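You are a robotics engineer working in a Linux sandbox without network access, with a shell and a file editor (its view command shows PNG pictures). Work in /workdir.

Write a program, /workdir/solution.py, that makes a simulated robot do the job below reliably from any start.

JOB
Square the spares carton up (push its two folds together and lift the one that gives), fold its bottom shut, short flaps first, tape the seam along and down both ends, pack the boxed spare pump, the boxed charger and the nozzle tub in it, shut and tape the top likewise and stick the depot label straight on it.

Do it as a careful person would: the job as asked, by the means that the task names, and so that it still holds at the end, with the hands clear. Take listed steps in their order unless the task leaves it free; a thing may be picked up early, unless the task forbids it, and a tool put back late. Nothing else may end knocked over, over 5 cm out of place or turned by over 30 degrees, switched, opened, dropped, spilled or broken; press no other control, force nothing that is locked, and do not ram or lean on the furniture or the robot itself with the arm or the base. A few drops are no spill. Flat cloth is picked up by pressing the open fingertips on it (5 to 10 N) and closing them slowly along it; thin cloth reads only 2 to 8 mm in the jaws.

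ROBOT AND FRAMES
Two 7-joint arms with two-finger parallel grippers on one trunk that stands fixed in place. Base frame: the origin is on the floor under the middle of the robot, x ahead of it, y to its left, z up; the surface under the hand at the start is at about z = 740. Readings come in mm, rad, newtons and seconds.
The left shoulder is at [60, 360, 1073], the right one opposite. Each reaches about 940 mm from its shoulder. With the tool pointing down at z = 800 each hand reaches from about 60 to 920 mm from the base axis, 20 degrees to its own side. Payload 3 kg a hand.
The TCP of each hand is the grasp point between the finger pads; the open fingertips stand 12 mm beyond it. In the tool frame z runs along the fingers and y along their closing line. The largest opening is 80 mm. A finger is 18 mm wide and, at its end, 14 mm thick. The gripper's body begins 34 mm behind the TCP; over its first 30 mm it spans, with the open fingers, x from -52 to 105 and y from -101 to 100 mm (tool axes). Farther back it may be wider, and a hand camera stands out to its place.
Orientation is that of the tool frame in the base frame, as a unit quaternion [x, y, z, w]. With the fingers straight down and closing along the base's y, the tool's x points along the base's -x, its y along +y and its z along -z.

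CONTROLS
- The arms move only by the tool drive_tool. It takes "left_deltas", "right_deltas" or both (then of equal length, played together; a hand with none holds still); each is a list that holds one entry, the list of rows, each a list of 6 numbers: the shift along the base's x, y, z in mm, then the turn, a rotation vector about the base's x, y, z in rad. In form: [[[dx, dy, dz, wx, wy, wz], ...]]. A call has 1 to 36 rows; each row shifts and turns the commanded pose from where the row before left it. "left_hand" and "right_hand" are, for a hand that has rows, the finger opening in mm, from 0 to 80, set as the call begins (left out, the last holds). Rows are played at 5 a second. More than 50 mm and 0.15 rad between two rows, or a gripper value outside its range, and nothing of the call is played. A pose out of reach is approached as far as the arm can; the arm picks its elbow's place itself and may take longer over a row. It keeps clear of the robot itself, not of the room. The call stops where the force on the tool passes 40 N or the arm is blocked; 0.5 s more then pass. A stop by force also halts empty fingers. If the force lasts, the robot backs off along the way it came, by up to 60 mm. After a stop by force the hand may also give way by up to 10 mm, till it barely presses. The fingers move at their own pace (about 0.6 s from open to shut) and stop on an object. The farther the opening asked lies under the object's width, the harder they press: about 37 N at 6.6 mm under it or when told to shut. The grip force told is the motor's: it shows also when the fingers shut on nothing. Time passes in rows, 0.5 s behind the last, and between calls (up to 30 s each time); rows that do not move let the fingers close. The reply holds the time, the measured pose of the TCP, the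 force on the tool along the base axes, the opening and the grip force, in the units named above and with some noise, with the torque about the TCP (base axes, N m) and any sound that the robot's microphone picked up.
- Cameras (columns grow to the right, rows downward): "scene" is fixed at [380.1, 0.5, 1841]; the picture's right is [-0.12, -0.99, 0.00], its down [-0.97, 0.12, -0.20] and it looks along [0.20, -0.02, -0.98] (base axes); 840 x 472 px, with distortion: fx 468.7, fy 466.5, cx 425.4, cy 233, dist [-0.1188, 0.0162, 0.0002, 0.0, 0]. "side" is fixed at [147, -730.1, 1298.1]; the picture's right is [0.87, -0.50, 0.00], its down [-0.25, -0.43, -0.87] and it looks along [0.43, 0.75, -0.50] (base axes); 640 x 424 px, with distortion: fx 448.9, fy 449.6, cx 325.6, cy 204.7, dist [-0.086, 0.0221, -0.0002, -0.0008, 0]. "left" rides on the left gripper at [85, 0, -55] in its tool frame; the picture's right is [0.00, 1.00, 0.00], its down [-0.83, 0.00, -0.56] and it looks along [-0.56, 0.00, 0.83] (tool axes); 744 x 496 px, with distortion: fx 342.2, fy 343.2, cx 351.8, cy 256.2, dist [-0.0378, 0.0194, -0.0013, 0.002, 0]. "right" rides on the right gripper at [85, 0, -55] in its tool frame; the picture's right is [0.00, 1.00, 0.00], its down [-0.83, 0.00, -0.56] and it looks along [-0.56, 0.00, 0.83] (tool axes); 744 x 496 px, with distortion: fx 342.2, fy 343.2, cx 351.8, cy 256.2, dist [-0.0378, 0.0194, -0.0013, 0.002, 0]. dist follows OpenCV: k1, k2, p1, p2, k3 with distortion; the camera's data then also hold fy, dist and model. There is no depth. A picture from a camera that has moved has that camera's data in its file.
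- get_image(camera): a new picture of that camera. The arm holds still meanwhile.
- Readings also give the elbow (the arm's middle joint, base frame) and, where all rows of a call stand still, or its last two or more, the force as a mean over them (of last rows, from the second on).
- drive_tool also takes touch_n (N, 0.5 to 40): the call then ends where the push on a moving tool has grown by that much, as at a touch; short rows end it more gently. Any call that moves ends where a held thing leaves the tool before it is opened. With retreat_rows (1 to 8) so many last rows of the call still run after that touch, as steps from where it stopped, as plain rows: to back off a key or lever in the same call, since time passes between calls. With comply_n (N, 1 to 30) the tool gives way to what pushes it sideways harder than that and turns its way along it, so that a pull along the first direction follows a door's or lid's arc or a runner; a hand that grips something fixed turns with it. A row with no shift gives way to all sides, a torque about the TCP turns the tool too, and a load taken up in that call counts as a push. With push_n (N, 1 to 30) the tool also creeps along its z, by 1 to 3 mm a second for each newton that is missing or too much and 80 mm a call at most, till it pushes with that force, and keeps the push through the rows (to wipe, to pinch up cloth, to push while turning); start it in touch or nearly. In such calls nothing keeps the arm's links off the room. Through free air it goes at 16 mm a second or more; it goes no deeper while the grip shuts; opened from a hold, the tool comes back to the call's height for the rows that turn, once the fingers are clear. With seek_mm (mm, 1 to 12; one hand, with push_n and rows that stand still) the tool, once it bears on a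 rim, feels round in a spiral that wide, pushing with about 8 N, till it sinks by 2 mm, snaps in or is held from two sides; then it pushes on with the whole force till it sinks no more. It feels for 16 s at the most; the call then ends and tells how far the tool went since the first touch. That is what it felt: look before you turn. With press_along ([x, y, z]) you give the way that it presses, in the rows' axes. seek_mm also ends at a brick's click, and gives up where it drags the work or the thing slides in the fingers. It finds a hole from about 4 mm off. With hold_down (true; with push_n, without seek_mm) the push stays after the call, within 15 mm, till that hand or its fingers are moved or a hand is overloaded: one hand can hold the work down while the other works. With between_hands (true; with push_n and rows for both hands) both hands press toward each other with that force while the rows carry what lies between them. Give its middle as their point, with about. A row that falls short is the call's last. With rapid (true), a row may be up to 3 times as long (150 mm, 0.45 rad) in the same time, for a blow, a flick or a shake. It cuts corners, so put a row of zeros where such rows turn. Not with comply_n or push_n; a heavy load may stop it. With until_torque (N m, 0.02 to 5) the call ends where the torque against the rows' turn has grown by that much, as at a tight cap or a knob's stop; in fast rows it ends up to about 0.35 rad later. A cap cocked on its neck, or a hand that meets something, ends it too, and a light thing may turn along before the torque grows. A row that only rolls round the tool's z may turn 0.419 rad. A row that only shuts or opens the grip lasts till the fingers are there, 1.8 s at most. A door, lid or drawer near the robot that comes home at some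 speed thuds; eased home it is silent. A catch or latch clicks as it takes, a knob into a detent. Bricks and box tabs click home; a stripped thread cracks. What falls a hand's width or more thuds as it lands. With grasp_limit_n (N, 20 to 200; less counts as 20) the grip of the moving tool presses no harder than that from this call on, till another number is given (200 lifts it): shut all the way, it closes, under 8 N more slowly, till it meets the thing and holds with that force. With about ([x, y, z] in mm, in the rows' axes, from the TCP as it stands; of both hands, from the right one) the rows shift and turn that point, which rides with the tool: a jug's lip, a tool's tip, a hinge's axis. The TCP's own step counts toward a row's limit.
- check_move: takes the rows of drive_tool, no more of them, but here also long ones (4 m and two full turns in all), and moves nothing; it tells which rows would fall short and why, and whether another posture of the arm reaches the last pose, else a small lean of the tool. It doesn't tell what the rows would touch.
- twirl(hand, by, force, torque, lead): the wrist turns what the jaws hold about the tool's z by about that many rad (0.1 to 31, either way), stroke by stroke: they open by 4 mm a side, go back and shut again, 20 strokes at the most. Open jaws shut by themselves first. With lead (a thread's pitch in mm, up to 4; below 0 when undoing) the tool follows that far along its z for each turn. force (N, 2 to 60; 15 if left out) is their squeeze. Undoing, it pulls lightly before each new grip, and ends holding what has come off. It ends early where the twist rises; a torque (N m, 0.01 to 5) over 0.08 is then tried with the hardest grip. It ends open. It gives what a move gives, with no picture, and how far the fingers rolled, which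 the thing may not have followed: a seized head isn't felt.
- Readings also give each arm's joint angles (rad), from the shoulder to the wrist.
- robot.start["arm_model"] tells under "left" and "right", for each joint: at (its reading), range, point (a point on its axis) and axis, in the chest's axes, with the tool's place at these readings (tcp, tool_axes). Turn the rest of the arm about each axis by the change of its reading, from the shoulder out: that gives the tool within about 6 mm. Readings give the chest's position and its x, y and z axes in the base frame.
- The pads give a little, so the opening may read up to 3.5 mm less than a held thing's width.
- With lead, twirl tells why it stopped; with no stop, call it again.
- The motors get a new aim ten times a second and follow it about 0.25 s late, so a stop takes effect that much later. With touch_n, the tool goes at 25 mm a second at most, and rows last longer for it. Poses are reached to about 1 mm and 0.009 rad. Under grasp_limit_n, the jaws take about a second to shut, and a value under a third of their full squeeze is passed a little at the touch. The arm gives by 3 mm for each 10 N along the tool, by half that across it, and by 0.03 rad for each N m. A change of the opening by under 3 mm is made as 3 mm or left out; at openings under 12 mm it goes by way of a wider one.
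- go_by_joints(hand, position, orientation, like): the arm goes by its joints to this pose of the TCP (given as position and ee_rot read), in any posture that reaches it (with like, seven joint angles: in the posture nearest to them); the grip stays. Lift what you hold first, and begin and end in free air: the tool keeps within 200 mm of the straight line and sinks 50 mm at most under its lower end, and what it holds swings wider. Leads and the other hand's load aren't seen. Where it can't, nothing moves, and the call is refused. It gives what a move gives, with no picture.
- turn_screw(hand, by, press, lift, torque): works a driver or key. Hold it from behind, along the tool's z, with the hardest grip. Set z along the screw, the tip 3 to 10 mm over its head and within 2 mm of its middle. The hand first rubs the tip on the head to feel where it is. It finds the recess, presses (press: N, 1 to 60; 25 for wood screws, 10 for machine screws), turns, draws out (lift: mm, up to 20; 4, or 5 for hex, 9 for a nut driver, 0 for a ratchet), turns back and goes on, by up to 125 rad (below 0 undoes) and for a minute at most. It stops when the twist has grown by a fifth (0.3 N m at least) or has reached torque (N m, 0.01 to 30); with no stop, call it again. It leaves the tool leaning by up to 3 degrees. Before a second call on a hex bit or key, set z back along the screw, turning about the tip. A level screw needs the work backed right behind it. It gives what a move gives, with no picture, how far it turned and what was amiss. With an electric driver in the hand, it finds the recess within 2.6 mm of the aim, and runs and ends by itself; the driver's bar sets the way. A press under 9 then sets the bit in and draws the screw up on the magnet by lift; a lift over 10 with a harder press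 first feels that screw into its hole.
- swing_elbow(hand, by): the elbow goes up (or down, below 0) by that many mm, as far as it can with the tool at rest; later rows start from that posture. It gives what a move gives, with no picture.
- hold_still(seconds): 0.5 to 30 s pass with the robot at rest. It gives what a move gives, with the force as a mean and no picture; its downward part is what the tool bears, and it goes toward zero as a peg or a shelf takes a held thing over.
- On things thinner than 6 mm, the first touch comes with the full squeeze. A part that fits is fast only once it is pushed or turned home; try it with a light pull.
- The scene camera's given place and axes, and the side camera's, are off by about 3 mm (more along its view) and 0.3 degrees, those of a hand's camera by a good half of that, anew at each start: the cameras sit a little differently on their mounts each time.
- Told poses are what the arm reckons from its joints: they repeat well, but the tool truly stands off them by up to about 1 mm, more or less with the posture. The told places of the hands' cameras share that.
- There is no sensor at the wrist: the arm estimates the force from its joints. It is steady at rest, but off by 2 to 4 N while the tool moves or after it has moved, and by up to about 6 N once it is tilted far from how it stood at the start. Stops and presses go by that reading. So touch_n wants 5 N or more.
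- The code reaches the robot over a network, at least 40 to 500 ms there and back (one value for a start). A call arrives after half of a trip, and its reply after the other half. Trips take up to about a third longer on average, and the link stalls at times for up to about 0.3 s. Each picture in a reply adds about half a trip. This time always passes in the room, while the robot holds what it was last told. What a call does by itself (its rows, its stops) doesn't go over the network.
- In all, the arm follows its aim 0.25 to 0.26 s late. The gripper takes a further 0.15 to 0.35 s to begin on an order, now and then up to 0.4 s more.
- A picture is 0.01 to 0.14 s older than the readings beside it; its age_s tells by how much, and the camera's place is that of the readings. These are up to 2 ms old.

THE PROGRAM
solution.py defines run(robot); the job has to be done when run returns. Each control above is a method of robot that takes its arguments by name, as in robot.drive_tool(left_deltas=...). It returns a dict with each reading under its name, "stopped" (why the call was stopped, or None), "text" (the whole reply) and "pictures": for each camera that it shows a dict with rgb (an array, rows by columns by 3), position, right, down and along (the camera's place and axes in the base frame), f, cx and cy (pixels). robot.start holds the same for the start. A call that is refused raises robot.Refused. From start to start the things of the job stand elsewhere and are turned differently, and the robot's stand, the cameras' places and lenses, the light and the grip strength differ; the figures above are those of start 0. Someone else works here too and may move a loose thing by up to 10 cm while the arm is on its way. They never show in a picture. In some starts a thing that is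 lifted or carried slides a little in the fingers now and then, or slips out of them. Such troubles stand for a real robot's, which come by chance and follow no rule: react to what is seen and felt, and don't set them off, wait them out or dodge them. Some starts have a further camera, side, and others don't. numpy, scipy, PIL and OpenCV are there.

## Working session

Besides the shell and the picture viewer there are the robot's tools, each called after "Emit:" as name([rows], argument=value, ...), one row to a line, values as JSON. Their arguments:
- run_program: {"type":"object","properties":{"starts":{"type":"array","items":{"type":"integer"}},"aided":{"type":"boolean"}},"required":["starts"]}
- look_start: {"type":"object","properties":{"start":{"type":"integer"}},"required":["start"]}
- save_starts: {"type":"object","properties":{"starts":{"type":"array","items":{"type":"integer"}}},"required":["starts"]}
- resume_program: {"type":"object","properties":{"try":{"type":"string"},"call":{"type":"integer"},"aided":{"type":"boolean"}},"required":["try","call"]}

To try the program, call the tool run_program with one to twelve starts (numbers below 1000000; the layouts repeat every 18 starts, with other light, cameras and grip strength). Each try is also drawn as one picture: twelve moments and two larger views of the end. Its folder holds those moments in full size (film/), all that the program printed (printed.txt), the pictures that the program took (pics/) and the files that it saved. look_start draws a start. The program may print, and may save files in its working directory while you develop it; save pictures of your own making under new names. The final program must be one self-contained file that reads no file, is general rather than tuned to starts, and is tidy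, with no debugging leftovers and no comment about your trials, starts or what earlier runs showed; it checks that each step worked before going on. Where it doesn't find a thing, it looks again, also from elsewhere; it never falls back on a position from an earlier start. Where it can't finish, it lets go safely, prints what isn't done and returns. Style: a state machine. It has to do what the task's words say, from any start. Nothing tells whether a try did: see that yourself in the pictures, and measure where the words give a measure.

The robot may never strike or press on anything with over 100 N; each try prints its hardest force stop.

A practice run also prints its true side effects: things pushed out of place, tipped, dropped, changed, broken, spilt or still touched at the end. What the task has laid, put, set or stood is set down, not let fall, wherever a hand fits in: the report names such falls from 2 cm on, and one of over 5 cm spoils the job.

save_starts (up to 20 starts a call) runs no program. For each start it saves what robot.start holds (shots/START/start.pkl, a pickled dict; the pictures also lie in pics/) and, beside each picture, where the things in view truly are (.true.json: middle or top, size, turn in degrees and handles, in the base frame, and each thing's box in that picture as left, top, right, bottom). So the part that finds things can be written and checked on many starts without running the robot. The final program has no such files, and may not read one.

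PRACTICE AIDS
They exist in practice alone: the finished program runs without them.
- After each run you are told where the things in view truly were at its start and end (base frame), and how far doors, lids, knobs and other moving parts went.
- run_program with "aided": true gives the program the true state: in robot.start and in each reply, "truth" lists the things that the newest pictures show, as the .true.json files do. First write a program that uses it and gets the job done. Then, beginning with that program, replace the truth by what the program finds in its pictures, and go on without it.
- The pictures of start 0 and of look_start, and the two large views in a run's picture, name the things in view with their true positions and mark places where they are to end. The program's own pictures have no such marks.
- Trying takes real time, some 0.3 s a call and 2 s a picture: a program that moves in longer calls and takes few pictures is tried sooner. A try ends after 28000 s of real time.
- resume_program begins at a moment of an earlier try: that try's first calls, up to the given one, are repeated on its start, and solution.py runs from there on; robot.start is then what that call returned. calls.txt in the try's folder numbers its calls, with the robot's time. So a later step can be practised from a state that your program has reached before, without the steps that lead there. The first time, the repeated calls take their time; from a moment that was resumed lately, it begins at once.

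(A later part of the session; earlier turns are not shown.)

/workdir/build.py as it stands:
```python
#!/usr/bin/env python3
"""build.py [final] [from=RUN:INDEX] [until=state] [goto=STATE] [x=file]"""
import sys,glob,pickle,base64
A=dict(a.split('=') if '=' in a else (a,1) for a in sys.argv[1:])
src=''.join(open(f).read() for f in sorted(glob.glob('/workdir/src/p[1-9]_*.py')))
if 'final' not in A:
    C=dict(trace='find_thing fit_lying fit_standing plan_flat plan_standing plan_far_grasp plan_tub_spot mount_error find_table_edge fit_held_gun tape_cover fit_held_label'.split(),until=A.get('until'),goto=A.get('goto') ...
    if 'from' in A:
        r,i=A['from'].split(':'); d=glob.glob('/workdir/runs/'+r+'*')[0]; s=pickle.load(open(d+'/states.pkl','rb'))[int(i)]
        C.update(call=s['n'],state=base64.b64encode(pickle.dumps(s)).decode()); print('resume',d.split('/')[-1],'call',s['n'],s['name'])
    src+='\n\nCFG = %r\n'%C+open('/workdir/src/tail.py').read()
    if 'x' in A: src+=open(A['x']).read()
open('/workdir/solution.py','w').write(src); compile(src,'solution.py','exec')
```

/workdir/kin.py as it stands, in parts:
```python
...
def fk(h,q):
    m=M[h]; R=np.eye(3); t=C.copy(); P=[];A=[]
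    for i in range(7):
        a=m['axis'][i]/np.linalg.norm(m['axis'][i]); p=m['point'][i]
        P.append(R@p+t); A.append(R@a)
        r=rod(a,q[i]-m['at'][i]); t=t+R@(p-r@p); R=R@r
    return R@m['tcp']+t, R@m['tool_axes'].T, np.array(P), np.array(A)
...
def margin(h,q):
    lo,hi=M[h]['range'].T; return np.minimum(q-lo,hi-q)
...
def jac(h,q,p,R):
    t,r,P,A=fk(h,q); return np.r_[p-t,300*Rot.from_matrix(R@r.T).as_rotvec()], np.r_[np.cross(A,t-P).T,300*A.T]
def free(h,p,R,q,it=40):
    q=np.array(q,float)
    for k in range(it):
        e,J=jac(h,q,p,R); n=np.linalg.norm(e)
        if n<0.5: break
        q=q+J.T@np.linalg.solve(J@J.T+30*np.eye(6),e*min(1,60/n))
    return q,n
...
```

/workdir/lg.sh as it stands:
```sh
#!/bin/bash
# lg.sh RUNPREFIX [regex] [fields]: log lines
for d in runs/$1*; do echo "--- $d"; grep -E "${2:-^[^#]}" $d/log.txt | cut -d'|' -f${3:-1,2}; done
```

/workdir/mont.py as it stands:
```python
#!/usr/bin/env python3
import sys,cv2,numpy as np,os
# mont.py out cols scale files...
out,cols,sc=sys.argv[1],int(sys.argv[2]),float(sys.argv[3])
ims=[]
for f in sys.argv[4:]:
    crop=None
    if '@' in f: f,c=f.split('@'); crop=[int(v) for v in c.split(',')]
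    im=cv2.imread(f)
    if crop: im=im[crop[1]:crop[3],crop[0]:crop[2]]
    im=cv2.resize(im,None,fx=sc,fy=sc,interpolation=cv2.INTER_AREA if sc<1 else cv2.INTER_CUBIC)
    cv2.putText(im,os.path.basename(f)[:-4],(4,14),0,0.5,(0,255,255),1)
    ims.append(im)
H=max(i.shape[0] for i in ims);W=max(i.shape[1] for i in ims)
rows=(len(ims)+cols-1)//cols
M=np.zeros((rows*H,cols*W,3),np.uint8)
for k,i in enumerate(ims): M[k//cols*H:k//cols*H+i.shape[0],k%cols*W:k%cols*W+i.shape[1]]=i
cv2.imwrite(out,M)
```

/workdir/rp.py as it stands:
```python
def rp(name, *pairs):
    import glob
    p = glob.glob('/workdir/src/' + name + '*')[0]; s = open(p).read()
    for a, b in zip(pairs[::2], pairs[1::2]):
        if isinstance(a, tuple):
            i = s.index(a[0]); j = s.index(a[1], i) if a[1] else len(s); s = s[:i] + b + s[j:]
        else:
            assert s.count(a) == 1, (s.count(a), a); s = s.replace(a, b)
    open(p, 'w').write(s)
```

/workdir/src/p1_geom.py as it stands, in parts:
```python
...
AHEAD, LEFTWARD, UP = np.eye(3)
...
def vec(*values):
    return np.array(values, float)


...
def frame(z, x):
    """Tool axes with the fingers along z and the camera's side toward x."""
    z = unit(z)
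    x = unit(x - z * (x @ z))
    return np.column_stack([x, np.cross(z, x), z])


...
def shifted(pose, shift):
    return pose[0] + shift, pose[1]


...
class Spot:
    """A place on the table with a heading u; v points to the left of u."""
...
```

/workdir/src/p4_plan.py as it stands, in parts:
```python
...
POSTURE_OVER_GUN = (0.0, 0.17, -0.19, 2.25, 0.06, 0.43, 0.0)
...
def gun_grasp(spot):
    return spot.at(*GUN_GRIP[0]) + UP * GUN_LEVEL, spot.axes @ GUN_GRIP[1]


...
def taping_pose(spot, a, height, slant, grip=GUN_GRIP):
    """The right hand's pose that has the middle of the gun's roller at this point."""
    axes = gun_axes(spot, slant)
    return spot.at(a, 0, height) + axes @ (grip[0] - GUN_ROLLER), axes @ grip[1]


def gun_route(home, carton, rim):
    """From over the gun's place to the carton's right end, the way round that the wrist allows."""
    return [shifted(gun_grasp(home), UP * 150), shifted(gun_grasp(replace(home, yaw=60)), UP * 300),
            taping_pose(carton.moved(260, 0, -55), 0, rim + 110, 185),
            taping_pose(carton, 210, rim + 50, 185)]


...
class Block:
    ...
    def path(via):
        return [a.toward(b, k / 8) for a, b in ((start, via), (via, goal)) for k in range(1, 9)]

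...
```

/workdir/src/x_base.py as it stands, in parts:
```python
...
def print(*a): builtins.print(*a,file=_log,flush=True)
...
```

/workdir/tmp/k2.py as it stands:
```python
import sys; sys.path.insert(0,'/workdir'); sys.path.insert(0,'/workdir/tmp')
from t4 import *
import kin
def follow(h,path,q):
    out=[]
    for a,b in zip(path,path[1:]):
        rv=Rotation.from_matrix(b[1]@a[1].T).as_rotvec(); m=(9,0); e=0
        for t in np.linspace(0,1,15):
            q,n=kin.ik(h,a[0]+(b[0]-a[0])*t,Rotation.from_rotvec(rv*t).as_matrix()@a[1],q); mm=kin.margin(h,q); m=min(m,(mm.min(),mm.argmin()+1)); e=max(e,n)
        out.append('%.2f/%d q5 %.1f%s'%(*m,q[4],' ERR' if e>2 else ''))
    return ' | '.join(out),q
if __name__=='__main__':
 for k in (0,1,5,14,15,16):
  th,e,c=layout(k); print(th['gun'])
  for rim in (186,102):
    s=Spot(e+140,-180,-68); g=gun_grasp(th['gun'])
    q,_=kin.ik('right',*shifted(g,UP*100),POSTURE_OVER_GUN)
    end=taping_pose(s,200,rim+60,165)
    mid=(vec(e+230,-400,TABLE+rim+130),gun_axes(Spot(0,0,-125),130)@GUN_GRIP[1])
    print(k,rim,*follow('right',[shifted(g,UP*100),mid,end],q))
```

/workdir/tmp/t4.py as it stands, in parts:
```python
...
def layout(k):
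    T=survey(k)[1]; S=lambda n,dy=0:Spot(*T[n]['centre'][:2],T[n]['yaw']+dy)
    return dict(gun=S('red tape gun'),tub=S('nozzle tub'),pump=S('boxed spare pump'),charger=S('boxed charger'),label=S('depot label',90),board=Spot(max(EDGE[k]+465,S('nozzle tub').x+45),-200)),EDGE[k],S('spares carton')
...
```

```bash
cd /workdir && for r in 051_start32 052 053; do ./lg.sh $r 'tape|press_roller' 1,3 | sed 's/| q \[[^]]*\]//; s/L([^)]*) f([^)]*) w[0-9.]*//' | cut -c1-200; done
```

```text
--- runs/051_start32
== 7 tape call 78 grip 20.5
#81 201s tape:11  R(526,-417,1174) f(0,-1,-5) w22.0  [0.52, -0.71, -0.73, 2.57, -2.52, 0.21, -1.32] 
#82 204s tape:11  R(526,-417,1174) f(1,-1,-5) w22.0  [0.52, -0.71, -0.73, 2.57, -2.52, 0.21, -1.32] 
#83 206s tape:12  R(526,-417,1174) f(1,-1,-5) w22.0  [0.52, -0.71, -0.73, 2.57, -2.52, 0.21, -1.32] 
#84 210s tape:13  R(526,-501,1015) f(1,-2,-4) w22.0  [0.96, -1.5, -1.71, 2.54, -2.68, 0.22, -1.51] 
#85 211s press_roller:3  R(526,-501,1015) f(1,-2,-4) w22.0  [0.96, -1.5, -1.71, 2.54, -2.67, 0.22, -1.5] 
#86 212s press_roller:7  R(526,-498,1015) f(2,-2,-4) w22.0  [0.96, -1.51, -1.71, 2.54, -2.68, 0.23, -1.5] 
#87 214s press_roller:7  R(526,-496,1015) f(1,-2,-4) w22.0  [0.96, -1.51, -1.71, 2.55, -2.68, 0.24, -1.5] 
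#88 215s press_roller:7  R(526,-494,1015) f(1,-2,-4) w22.0  [0.96, -1.52, -1.71, 2.55, -2.68, 0.24, -1.5] 
#89 217s press_roller:7  R(526,-492,1015) f(2,-3,-5) w22.0  [0.96, -1.52, -1.71, 2.56, -2.69, 0.25, -1.5] 
#90 218s press_roller:7  R(526,-490,1015) f(2,-5,-4) w22.0  [0.96, -1.52, -1.71, 2.56, -2.69, 0.26, -1.5] 
#91 220s press_roller:7  R(526,-487,1015) f(1,-5,-3) w22.0  [0.96, -1.52, -1.71, 2.57, -2.7, 0.27, -1.5] 
#92 221s press_roller:7  R(526,-485,1015) f(2,-6,-3) w22.4  [0.96, -1.52, -1.7, 2.57, -2.7, 0.28, -1.49] 
#93 222s press_roller:7  R(526,-483,1015) f(2,-6,-4) w22.4  [0.97, -1.52, -1.71, 2.58, -2.71, 0.28, -1.49] 
#94 224s press_roller:7  R(526,-480,1015) f(1,-6,-4) w22.8  [0.97, -1.53, -1.71, 2.58, -2.71, 0.29, -1.49] 
#95 225s press_roller:7  R(526,-478,1015) f(1,-6,-4) w23.2  [0.97, -1.53, -1.7, 2.59, -2.71, 0.3, -1.49] 
#96 227s press_roller:7  R(526,-474,1015) f(2,-7,-5) w24.0  [0.97, -1.53, -1.7, 2.6, -2.72, 0.31, -1.48] 
#97 228s press_roller:7  R(527,-473,1015) f(2,-8,-4) w24.0  [0.97, -1.53, -1.7, 2.6, -2.72, 0.31, -1.48] 
#98 230s press_roller:7  R(527,-470,1015) f(1,-6,-4) w24.4  [0.98, -1.54, -1.7, 2.6, -2.72, 0.32, -1.48] 
#99 231s press_roller:7  R(526,-468,1015) f(2,-6,-4) w24.8  [0.98, -1.54, -1.7, 2.61, -2.73, 0.33, -1.48] 
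#100 233s tape:17  R(526,-468,1042) f(1,-5,-4) w24.8 heard: rip  [0.97, -1.49, -1.63, 2.62, -2.64, 0.32, -1.48] 
#101 238s tape:18  R(526,-420,1093) f(1,-3,-5) w24.8 heard: rip  [0.99, -1.32, -1.38, 2.7, -2.52, 0.49, -1.53] 
#102 242s tape:19  R(526,-371,1122) f(0,-4,-1) w24.4 heard: rip, rip  [1.03, -1.18, -1.17, 2.75, -2.42, 0.64, -1.6] 
#103 245s tape:21  R(526,-301,1124) f(1,-8,3) w31.2  [1.19, -1.09, -1.07, 2.78, -2.36, 0.84, -1.52] 
#104 250s tape:22  R(526,-301,1124) f(0,-7,5) w31.2  [1.19, -1.09, -1.07, 2.78, -2.36, 0.83, -1.52] 
#105 258s tape:23  R(526,21,1058) f(0,-3,-1) w22.4 heard: rip, rip, rip, rip, rip  [1.9, 0.27, -0.99, 2.22, -1.61, 1.03, -1.8] 
#106 259s tape:23  R(526,34,1046) f(1,-4,-1) w22.4  [1.87, 0.35, -0.96, 2.18, -1.57, 1.02, -1.87] 
#107 265s tape:27  R(526,33,1046) f(1,-4,-2) w22.4  [1.87, 0.35, -0.96, 2.18, -1.57, 1.02, -1.87] 
!TROUBLE tape the left hand fell short by 150 mm
--- runs/052_start32
--- runs/053_start32
== 0 tape call 78 grip 21.0
#81 201s tape:11  R(526,-417,1174) f(2,-2,-4) w22.0  [0.52, -0.71, -0.73, 2.57, -2.52, 0.21, -1.32] 
#82 203s tape:11  R(526,-417,1174) f(0,-2,-4) w22.0  [0.52, -0.71, -0.73, 2.57, -2.52, 0.21, -1.32] 
#83 205s tape:12  R(526,-417,1174) f(0,-3,-4) w22.0  [0.52, -0.71, -0.73, 2.57, -2.52, 0.21, -1.32] 
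#84 209s tape:13  R(526,-501,1015) f(1,-1,-3) w22.0  [0.96, -1.5, -1.71, 2.54, -2.66, 0.22, -1.51] 
#85 210s press_roller:3  R(526,-501,1015) f(1,-2,-3) w22.0  [0.96, -1.5, -1.71, 2.54, -2.66, 0.22, -1.51] 
#86 211s press_roller:7  R(526,-498,1015) f(0,-1,-4) w22.0  [0.96, -1.5, -1.71, 2.54, -2.67, 0.23, -1.51] 
#87 212s press_roller:7  R(526,-496,1015) f(0,0,-5) w22.0  [0.96, -1.51, -1.71, 2.55, -2.67, 0.23, -1.5] 
#88 214s press_roller:7  R(526,-494,1015) f(0,0,-5) w22.0  [0.96, -1.51, -1.71, 2.55, -2.67, 0.24, -1.5] 
#89 215s press_roller:7  R(526,-492,1015) f(1,-2,-4) w22.0  [0.96, -1.51, -1.71, 2.56, -2.68, 0.25, -1.5] 
#90 216s press_roller:7  R(526,-490,1016) f(2,-6,-5) w22.0  [0.96, -1.51, -1.7, 2.56, -2.68, 0.26, -1.5] 
#91 218s press_roller:7  R(526,-488,1015) f(1,-6,-5) w22.0  [0.96, -1.52, -1.7, 2.57, -2.69, 0.27, -1.5] 
#92 219s press_roller:7  R(526,-485,1015) f(1,-6,-4) w22.4  [0.96, -1.52, -1.7, 2.57, -2.69, 0.28, -1.5] 
#93 220s press_roller:7  R(526,-484,1015) f(0,-6,-3) w22.4  [0.97, -1.52, -1.7, 2.58, -2.7, 0.28, -1.5] 
#94 221s press_roller:7  R(526,-480,1015) f(1,-6,-3) w23.2  [0.97, -1.52, -1.7, 2.58, -2.7, 0.29, -1.49] 
#95 223s press_roller:7  R(526,-478,1016) f(1,-7,-3) w23.2  [0.97, -1.52, -1.7, 2.59, -2.7, 0.3, -1.49] 
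#96 224s press_roller:7  R(526,-475,1015) f(1,-6,-4) w23.6  [0.97, -1.52, -1.7, 2.59, -2.71, 0.3, -1.49] 
#97 225s press_roller:7  R(526,-473,1015) f(2,-6,-3) w24.0  [0.97, -1.53, -1.7, 2.6, -2.71, 0.31, -1.49] 
#98 227s tape:17  R(526,-472,1042) f(1,-5,-6) w24.0  [0.97, -1.48, -1.63, 2.61, -2.63, 0.3, -1.48] 
#99 232s tape:18  R(526,-424,1093) f(2,-4,-3) w24.0 heard: rip  [0.98, -1.31, -1.38, 2.7, -2.53, 0.47, -1.53] 
#100 236s tape:19  R(526,-371,1122) f(2,-5,-1) w24.0 heard: rip, rip  [1.02, -1.17, -1.17, 2.75, -2.43, 0.64, -1.59] 
#101 239s tape:21  R(526,-301,1124) f(1,-8,3) w31.2  [1.18, -1.09, -1.06, 2.78, -2.36, 0.83, -1.52] 
#102 244s tape:22  R(526,-301,1124) f(1,-7,3) w31.6  [1.18, -1.09, -1.06, 2.78, -2.36, 0.83, -1.52] 
#103 252s tape:23  R(526,21,1058) f(1,-3,-2) w22.4 heard: rip, rip, rip, rip, rip  [1.88, 0.26, -0.97, 2.22, -1.61, 1.04, -1.8] 
#104 253s tape:23  R(526,33,1046) f(0,-3,0) w22.0  [1.85, 0.35, -0.94, 2.18, -1.57, 1.03, -1.87] 
#105 260s tape:27  R(526,33,1046) f(2,-4,0) w22.0  [1.85, 0.35, -0.94, 2.18, -1.57, 1.03, -1.87] 
#106 262s tape:28  R(526,34,1046) f(1,-4,-1) w22.0  [1.85, 0.35, -0.94, 2.18, -1.57, 1.03, -1.87] 
#107 265s tape:29  R(526,60,1030) f(1,-3,-4) w22.0  [1.81, 0.44, -0.88, 2.11, -1.51, 1.0, -1.83] 
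#108 266s press_roller:3  R(526,60,1030) f(1,-3,-4) w22.0  [1.81, 0.44, -0.88, 2.11, -1.51, 1.0, -1.83] 
#109 268s press_roller:7  R(526,57,1031) f(1,-2,-6) w22.0  [1.81, 0.43, -0.88, 2.12, -1.51, 1.0, -1.83] 
#110 269s press_roller:7  R(526,55,1031) f(1,-3,-6) w22.0  [1.81, 0.42, -0.89, 2.12, -1.52, 1.0, -1.82] 
#111 270s press_roller:7  R(526,53,1031) f(1,-2,-4) w22.0  [1.81, 0.42, -0.89, 2.13, -1.53, 1.0, -1.82] 
#112 272s press_roller:7  R(526,52,1031) f(1,2,-4) w22.0 heard: rip  [1.81, 0.41, -0.89, 2.13, -1.53, 1.0, -1.81] 
#113 273s press_roller:7  R(526,50,1031) f(0,3,-3) w22.0  [1.81, 0.4, -0.89, 2.14, -1.54, 1.0, -1.8] 
#114 274s press_roller:7  R(525,47,1031) f(1,2,-4) w22.4 heard: rip  [1.82, 0.4, -0.9, 2.15, -1.55, 1.0, -1.8] 
#115 275s press_roller:7  R(526,44,1032) f(1,3,-4) w23.2  [1.82, 0.39, -0.9, 2.16, -1.55, 1.0, -1.79] 
#116 277s press_roller:7  R(526,42,1032) f(1,3,-4) w23.2  [1.82, 0.39, -0.9, 2.16, -1.56, 1.0, -1.79] 
#117 280s tape:31  R(525,42,990) f(1,2,-2) w23.2 heard: rip  [1.79, 0.5, -0.88, 2.15, -1.54, 0.96, -1.71] 
#118 284s tape:32  R(525,-11,1036) f(1,1,-4) w24.0  [2.27, 1.24, -1.6, 2.44, -0.52, 0.04, -2.0] 
#119 287s tape:33  R(526,94,1008) f(0,-2,-5) w24.0  [2.18, 1.22, -1.42, 2.1, -0.54, 0.39, -2.16] 
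#120 294s tape:35  R(526,94,1008) f(0,-2,-5) w24.0  [2.18, 1.22, -1.42, 2.1, -0.54, 0.39, -2.16] 
#121 302s tape:36  R(528,-418,1178) f(1,-2,-4) w22.0 heard: snap  [0.88, -1.09, -1.03, 2.67, -2.23, 0.53, -1.94] 
== 2 check_tape call 127 grip 0.1
```

```bash
cd /workdir && ./mont.py tmp/m.png 2 2.2 runs/058_start32/film/07_629s.png@400,100,720,330 runs/058_start32/film/11_668s.png@300,100,620,330; ls runs/058_start32/pics | tail
```

```text
299_right.json
299_right.png
302_right.json
302_right.png
311_left.json
311_left.png
312_right.json
312_right.png
```

View /workdir/tmp/m.png

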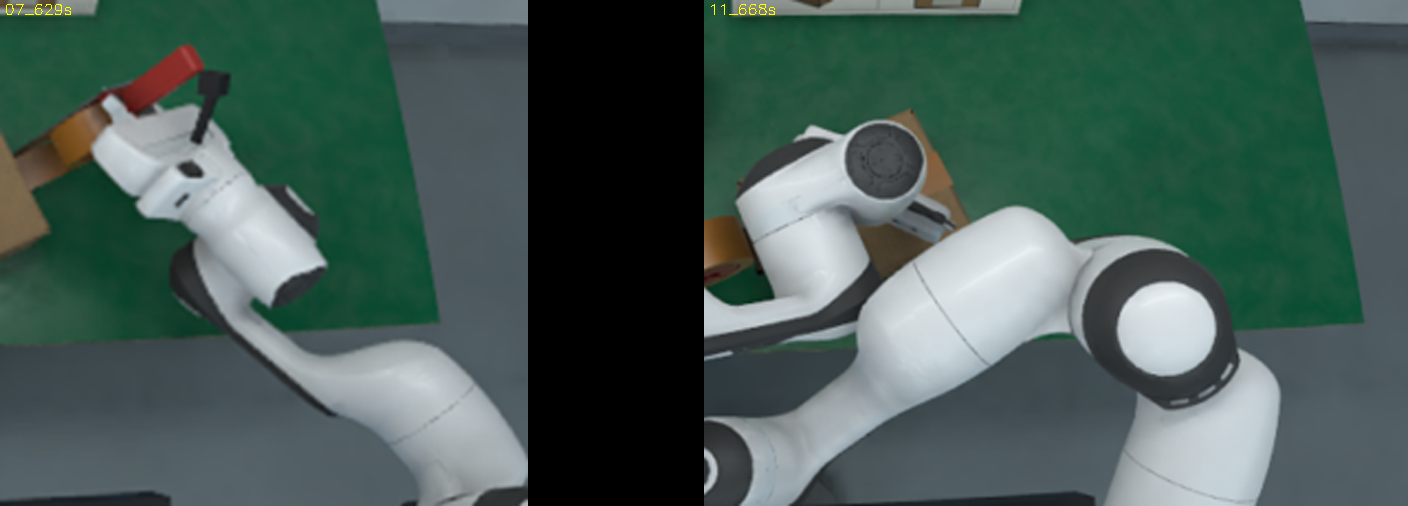

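```bash
cd /workdir && cat > tmp/k5.py <<'E'
import sys; sys.path.insert(0,'/workdir'); sys.path.insert(0,'/workdir/tmp')
from k2 import *
def scan(h,p,R,q):
    q,n=kin.free(h,p,R,q,100); out=[]
    for s in (1,-1):
        a=q.copy(); d=None
        for k in range(90):
            v=np.linalg.svd(kin.jac(h,a,p,R)[1])[2][-1]
            v=v*s if d is None else v*np.sign(v@d); d=v
            a,n=kin.free(h,p,R,a+0.08*v,5)
            P=kin.fk(h,a)[2]; S=P[1]; W=P[5]; E=P[3]; F=frame(W-S,UP)
            ang=np.degrees(np.arctan2((E-S)@F[:,1],(E-S)@F[:,0]))
            mm=kin.margin(h,a); out.append((ang,mm.min(),mm.argmin()+1,a.copy()))
    return out,q
if __name__=='__main__':
 for s,rim in ((Spot(538,-185,-68),102),(Spot(538,-185,-78),102),(Spot(590,-185,-68),102),(Spot(535,-230,-90),186)):
  print(s,rim); q=vec(1.55,-1.52,-1.94,2.03,-2.42,-0.13,-1.87)
  for a,h,sl in ((210,50,185),(125,-52,212),(125,-6,195),(105,7,180),(40,7,178),(0,7,168),(-60,7,148),(-108,7,130),(-142,8,115),(-130,-58,118),(-130,-58,150)):
    out,q=scan('right',*taping_pose(s,a,rim+3+h,sl),q)
    o=''
    for b in range(-90,121,15):
        c=[x for x in out if abs(x[0]-b)<4]
        x=max(c,key=lambda x:x[1]) if c else None
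        o+='   .  ' if x is None else (' %3d/%d'%(np.degrees(x[1]),x[2]) if x[1]>-0.17 else '   x%d '%x[2])
    print('%4d %3d %3d'%(a,h,sl),o)
    q=max([x for x in out if abs(x[0])<60],key=lambda x:x[1])[3]
 print(' '*12,''.join('%6d'%b for b in range(-90,121,15)))
E
python3 tmp/k5.py
```

```text
Spot(x=538, y=-185, yaw=-68) 102
 210  50 185    .     .     .     .     .     .     x5    x5    x5    x5   14/5  27/2  11/2  -4/2   x2 
 125 -52 212    .     x3    x3    x3    x3    x5    x5    x5    x5    x5    x5    x5    4/2  -8/2   x2 
 125  -6 195    x5    x5    x5    x5    x5    x5    x5    x3    x3    x3    x3    x3    x3    x3    x3 
 105   7 180    x5    x5    x5    x5    x5    x5    x5    x1    x1    x3    x3    x3    .     x7    x1 
  40   7 178    x5    x5    x5    x5    x5    x5    x5    x1    x1    x1    x1    x1    x3    x3    x1 
   0   7 168    x5    x5    x5    x5    x5    x5    x1    x1    x1    x1    x1    x1    x1    x1    x3 
 -60   7 148    x5    x5   -4/5  10/5  18/1  10/1   x1    x1    x1    x1    x1    x1    x1    x1    x1 
-108   7 130    x5   27/1  26/1  25/1  26/1  32/1  31/4  29/4  28/4  24/5  15/5   6/5  -4/5   x5    .  
-142   8 115   11/2  24/1  26/1  31/1  37/1  40/4  39/4  38/4  36/5  26/5  16/5   3/5   x5    x5    x5 
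-130 -58 118    9/2  22/2  32/1  38/1  41/4  40/4  39/4  38/4  32/5  23/5  12/5  -2/5   x5    x5    x5 
-130 -58 150    x5   -4/5  17/5  26/5  31/5  30/4  28/4  27/4  23/5  17/5  11/5   2/5  -7/5   x5    x5 
Spot(x=538, y=-185, yaw=-78) 102
 210  50 185    .     .     x5    x5    x5    x5    x5    x5    x5    x5    6/5  22/2  12/2  -2/2   x2 
 125 -52 212    x3    .     x3    x3    x3    x3    x5    x5    x5    x5    x5    x5    3/2  -7/2   x2 
 125  -6 195    x5    x5    x5    x5    x5    x5    x5    x5    x5    x5    x5    2/5   9/2  -3/2   x2 
 105   7 180    x5    x5    x5    x5    x5    x5    x5    x5    x5   -5/5   1/5   7/5   9/5  -3/2   x2 
  40   7 178    x5    x5    x5    x5    x5    x5    x5   -5/5   0/5   4/5   6/5   7/5   6/5  -4/2   x2 
   0   7 168    x5    x5    x5    x5   -3/5   4/5  10/5  14/5  15/5  14/5  13/5   9/5   5/5  -4/2   x2 
 -60   7 148    .     x5   23/5  35/4  34/4  31/4  29/4  27/4  26/4  24/4  21/5  12/5   1/5   x5    x5 
-108   7 130    8/7  27/2  40/2  42/4  41/4  41/4   4/3   x3    x3    x3    x3    x3    x3    x3    .  
-142   8 115    9/2  25/2  38/2  50/2  42/3  23/3  -8/3   x3    x3    x3    x3    x3    x3    x3    x3 
-130 -58 118    8/2  23/2  36/2  45/3  36/3  17/3   x3    x3    x3    x3    x3    x3    x3    x3    x3 
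-130 -58 150    x5   27/2  42/2  41/4  39/4  37/4   7/3   x3    x3    x3    x3    x3    x3    x3    x3 
Spot(x=590, y=-185, yaw=-68) 102
 210  50 185    .     .     .     .     .     .     x5    x5    x5    x5   25/5  25/2  10/2  -5/2   x2 
 125 -52 212    .     .     x3    x3    x3    x5    x5    x5    x5    x5    x5   11/2   2/2   x2    x2 
 125  -6 195    x3    x3    x3    x3    x3    x3    x5    x5    x5    x5    x5   17/2   9/2   .     .  
 105   7 180    .     x5    x5    x5    x5    x5    x5    x5    x5    x5    0/5  11/5  10/2  -3/2   x2 
  40   7 178    .     x5    x5    x5    x5    x5    x5    x5    x5   -7/5   1/5   8/5  10/2  -4/2   x2 
   0   7 168    x5    x5    x5    x5    x5    x5    x5   -6/5   0/5   3/5   6/5   7/5   6/5  -2/2   x2 
 -60   7 148    .     x5    x5    3/5  12/5  17/5  19/5  19/5  18/5  15/5  11/5   6/5   0/5  -7/5   x2 
-108   7 130    x5   18/5  35/5  38/1  40/4  39/4  37/5  33/5  27/5  21/5  12/5   4/5  -6/5   x5    x5 
-142   8 115   11/2  26/2  36/1  41/1  46/4  45/4  44/4  39/5  32/5  22/5  12/5   0/5   x5    x5    x5 
-130 -58 118    8/2  23/2  35/2  47/1  47/4  46/4  41/5  34/5  26/5  17/5   6/5  -5/5   x5    x5    x5 
-130 -58 150    x5    x5    9/5  20/5  24/5  25/5  25/5  23/5  19/5  14/5   8/5   0/5  -6/5   x5    x5 
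Spot(x=535, y=-230, yaw=-90) 186
 210  50 185    x5    x5    x5    x5    x5    x5    x5    x5    x5   12/5  30/4  27/4  13/2  -1/2   x2 
 125 -52 212    x3    x3    x5    x5    x5    x5    x5    x5    x5    x5    x5   -1/5  10/2  -2/2   x2 
 125  -6 195    x5    x5    x5    x5    x5    x5    x5    x5    x5   -3/5  11/5  20/5  10/2  -4/2   x2 
 105   7 180    x5    x5    x5    x5    x5    x5    x5    0/5  11/5  19/5  19/4  17/4   9/2  -2/2   x2 
  40   7 178    x5    x5    x5    x5    x5   -3/5  10/5  19/5  21/4  18/4  17/4  15/4   8/2  -4/2   x2 
   0   7 168    x5    x5    x5   -7/5  17/5  27/4  25/4  23/4  21/4  19/4  17/4  16/4  10/2  -4/2   x2 
 -60   7 148    x7    x7   31/6  34/4  33/4  33/4  32/4  30/4  29/4  28/4  27/4  23/5  12/2  -1/2   x5 
-108   7 130   11/2  29/2  41/4  43/4  44/4  44/4  32/3   x3    x3    x3    x3    x3    x3    .     .  
-142   8 115   11/2  27/2  40/2  54/4  50/3  34/3  -4/3   x3    x3    x3    x3    x3    x3    x3    x3 
-130 -58 118    9/2  24/2  40/2  51/2  45/3  25/3  -6/3   x3    x3    x3    x3    x3    x3    x3    x3 
-130 -58 150    9/2  27/6  38/4  39/4  39/4  38/4  38/4   x3    x3    x3    x3    x3    x3    .     .  
                -90   -75   -60   -45   -30   -15     0    15    30    45    60    75    90   105   120
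```

```bash
cd /workdir && cat > tmp/k6.py <<'E'
import sys; sys.path.insert(0,'/workdir'); sys.path.insert(0,'/workdir/tmp')
from k5 import *
th,e,c=layout(8)
out,q=scan('right',*shifted(gun_grasp(th['gun']),UP*300),POSTURE_OVER_GUN)
for b in (-30,0,20,40,60):
    x=min(out,key=lambda x:abs(x[0]-b)); print(b,x[3],x[1])
def fol(h,path,q):
    for a,b in zip(path,path[1:]):
        r,q=follow(h,[a,b],q); print('   ',r,q)
for k,s,rim in ((14,Spot(538,-185,-68),102),(0,Spot(535,-230,-90),186)):
    th,e,c=layout(k); g=gun_grasp(th['gun'])
    q,_=kin.ik('right',*shifted(g,UP*300),min(out,key=lambda x:abs(x[0]-40))[3])
    fol('right',[shifted(g,UP*300),g]+gun_route(th['gun'],s,rim)+[taping_pose(s,a,rim+3+h,sl) for a,h,sl in ((125,-52,212),(125,-6,195),(105,7,180),(40,7,178),(0,7,168),(-60,7,148),(-108,7,130),(-142,8,115),(-130,-58,118),(-130,-58,150))],q)
    print()
E
python3 tmp/k6.py
```

```text
-30 [ 0.96  0.48 -1.49  2.03  0.8   0.95 -0.99] 1.0039216647530358
0 [-0.4   0.06  0.01  2.08  0.2   0.74 -0.61] 0.9548006395992474
20 [-1.73  0.34  1.41  2.08 -0.3   0.75 -0.27] 0.9589383795108577
40 [-1.78  0.66  1.56  2.04 -0.72  0.9  -0.  ] 0.9944224519988678
60 [-1.75  0.99  1.67  2.01 -1.05  1.12  0.17] 0.7374802095434997
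    0.74/1 q5 -1.3 [-1.52  0.92  0.84  2.16 -1.27  0.38  0.07]
    0.75/4 q5 -0.9 [-1.86  0.73  1.29  2.28 -0.92  0.6  -0.13]
    0.75/4 q5 -0.7 [-1.82  0.95  1.6   1.85 -0.7   1.29 -1.11]
    0.56/4 q5 -2.2 [-2.15  0.57  2.08  2.47 -2.22  0.82 -1.04]
    0.00/5 q5 -2.9 [-1.67  1.07  1.52  2.1  -2.86 -0.05 -1.35]
    0.00/5 q5 -2.9 [-1.59  1.52  1.27  2.03 -2.86 -0.11 -1.38]
    0.00/5 q5 -2.9 [-1.65  1.29  1.44  2.25 -2.85  0.09 -1.42]
    0.00/5 q5 -2.9 [-1.67  1.15  1.58  2.44 -2.86  0.32 -1.47]
    0.01/5 q5 -2.8 [-1.62  1.12  1.64  2.57 -2.82  0.52 -1.44]
    0.04/5 q5 -2.7 [-1.51  1.    1.74  2.67 -2.75  0.75 -1.46]
    0.11/5 q5 -2.5 [-1.13  0.71  1.8   2.68 -2.52  1.14 -1.53]
    0.34/5 q5 -2.3 [-0.51  0.48  1.5   2.54 -2.3   1.36 -1.63]
    0.49/4 q5 -2.3 [-0.01  0.62  1.18  2.4  -2.28  1.62 -1.85]
    0.48/5 q5 -2.4 [ 0.05  0.73  1.04  2.41 -2.39  1.67 -1.74]
    0.39/5 q5 -2.5 [-0.64  0.55  1.47  2.6  -2.47  1.25 -1.28]

    0.55/4 q5 -1.5 [-0.98  0.67  0.54  2.29 -1.48  0.15  0.83]
    0.54/4 q5 -0.8 [-1.61  0.38  1.28  2.49 -0.75  0.34  0.24]
    0.54/4 q5 -0.6 [-1.79  0.84  1.7   2.09 -0.63  1.12 -0.87]
    0.37/3 q5 -1.8 [-2.46  0.88  2.5   2.64 -1.84  1.26 -1.29]
    0.35/4 q5 -2.3 [-2.28  1.07  1.88  2.52 -2.31  0.23 -1.71]
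    0.18/5 q5 -2.7 [-2.14  1.54  1.43  2.55 -2.68  0.29 -1.51]
    0.18/5 q5 -2.5 [-2.13  1.32  1.73  2.65 -2.52  0.46 -1.56]
    0.32/4 q5 -2.4 [-2.06  1.18  1.95  2.72 -2.44  0.66 -1.6 ]
    0.29/4 q5 -2.4 [-1.9   1.09  2.03  2.75 -2.39  0.85 -1.5 ]
    0.29/4 q5 -2.3 [-1.72  0.91  2.13  2.71 -2.27  1.03 -1.5 ]
    0.33/4 q5 -2.0 [-1.35  0.47  2.12  2.51 -2.02  1.2  -1.57]
    0.52/4 q5 -1.7 [-1.15 -0.14  2.    2.26 -1.69  1.   -1.7 ]
    0.71/3 q5 -1.5 [-1.27 -0.49  2.15  2.07 -1.46  0.95 -1.92]
    0.68/3 q5 -1.5 [-1.31 -0.58  2.19  2.11 -1.48  0.89 -1.74]
    0.66/4 q5 -1.9 [-1.15 -0.03  1.94  2.38 -1.86  0.93 -1.28]
```

```bash
cd /workdir && python3 - <<'E'
from rp import rp
rp('p4','POSTURE_OVER_GUN = (0.0, 0.17, -0.19, 2.25, 0.06, 0.43, 0.0)','POSTURE_OVER_GUN = (-1.75, 0.6, 1.5, 2.05, -0.65, 0.9, 0.0)','POSTURE_TAPING = (0.3, -0.3, -0.2, 2.6, -2.3, 0.6, -0.9)\n','')
E
./build.py from=057:2
```

```text
resume 057_start32 call 250 take_gun
```

Emit:
resume_program(try="057_start32", call=250, aided=true)

```text
start 32: the program ran to its end; ended at 818 s after 108 calls; force stops 0; side effects: none; picture: runs/059_start32/film.png
truly, at the start (base frame, mm): spares carton middle [560.0, -165.0, 742.0], turned -90.0 degrees; boxed spare pump middle [515.0, 214.0, 763.0], turned 6.0 degrees; spares carton inside top [515.0, -165.0, 828.0], turned -90.0 degrees; boxed charger middle [455.0, 34.0, 759.0], turned 98.0 degrees; nozzle tub middle [796.0, -187.0, 759.0], turned -113.0 degrees; depot label middle [690.0, 85.0, 815.0], turned -90.0 degrees; spares carton back bottom flap middle [466.0, -335.0, 752.0], turned to 0.0 degrees (shut 90.0, open 0.0); spares carton back wall middle [560.0, -335.0, 752.0], turned to 178.0 degrees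 (shut 90.0, open 0.0); spares carton right bottom flap middle [470.0, -370.0, 745.0], turned to -0.0 degrees (shut 90.0, open 0.0); spares carton right wall middle [560.0, -370.0, 745.0], turned to 2.0 degrees (shut 90.0, open 0.0); spares carton back top flap middle [654.0, -335.0, 752.0], turned to 0.0 degrees (shut 90.0, open 0.0); spares carton right top flap middle [650.0, -370.0, 745.0], turned to -0.0 degrees (shut 90.0, open 0.0); spares carton front bottom flap middle [466.0, -165.0, 742.0], turned to 0.0 degrees (shut 90.0, open 0.0); spares carton left bottom flap middle [470.0, -130.0, 749.0], turned to 0.0 degrees (shut 90.0, open 0.0); spares carton left wall middle [560.0, -130.0, 749.0], turned to 2.0 degrees (shut 90.0, open 0.0); label feeder middle [716.0, 85.0, 777.0], turned -90.0 degrees
truly, at the end (base frame, mm): spares carton middle [552.0, 26.0, 792.0], turned -65.0 degrees; depot label middle [508.0, 13.0, 845.0], turned -156.0 degrees; spares carton right top flap middle [506.0, -82.0, 839.0], turned to 89.9 degrees (shut 90.0, open 0.0); spares carton left top flap middle [441.0, 61.0, 839.0], turned to 89.9 degrees (shut 90.0, open 0.0); spares carton front top flap middle [513.0, 8.0, 843.0], turned to 90.2 degrees (shut 90.0, open 0.0); spares carton back top flap middle [434.0, -29.0, 843.0], turned to 90.1 degrees (shut 90.0, open 0.0); spares carton right wall middle [524.0, -121.0, 792.0], turned to 89.8 degrees (shut 90.0, open 0.0); spares carton left wall middle [422.0, 101.0, 792.0], turned to 89.8 degrees (shut 90.0, open 0.0); spares carton back wall middle [395.0, -47.0, 792.0], turned to 90.2 degrees (shut 90.0, open 0.0); label feeder middle [716.0, 85.0, 777.0], turned -90.0 degrees; leaflet middle [945.0, -249.0, 873.0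], turned -91.0 degrees
truly, parts that move: spares carton back bottom flap turns from 90 (shut) to 0 (open) degrees: 0 at the start, 0 to 0 on the way, 0 at the end; spares carton back wall turns from 90 (shut) to 0 (open) degrees: 178 at the start, 90.2 to 178 on the way, 90.2 at the end; spares carton right bottom flap turns from 90 (shut) to 0 (open) degrees: -0 at the start, -0 to 89.7 on the way, 89.7 at the end; spares carton right wall turns from 90 (shut) to 0 (open) degrees: 2 at the start, 2 to 89.8 on the way, 89.8 at the end; spares carton back top flap turns from 90 (shut) to 0 (open) degrees: 0 at the start, 0 to 90.1 on the way, 90.1 at the end; spares carton right top flap turns from 90 (shut) to 0 (open) degrees: -0 at the start, -0 to 90 on the way, 89.9 at the end; spares carton front bottom flap turns from 90 (shut) to 0 (open) degrees: 0 at the start, 0 to 90 on the way, 90 at the end; spares carton left bottom flap turns from 90 (shut) to 0 (open) degrees: 0 at the start, 0 to 89.7 on the way, 89.7 at the end
```

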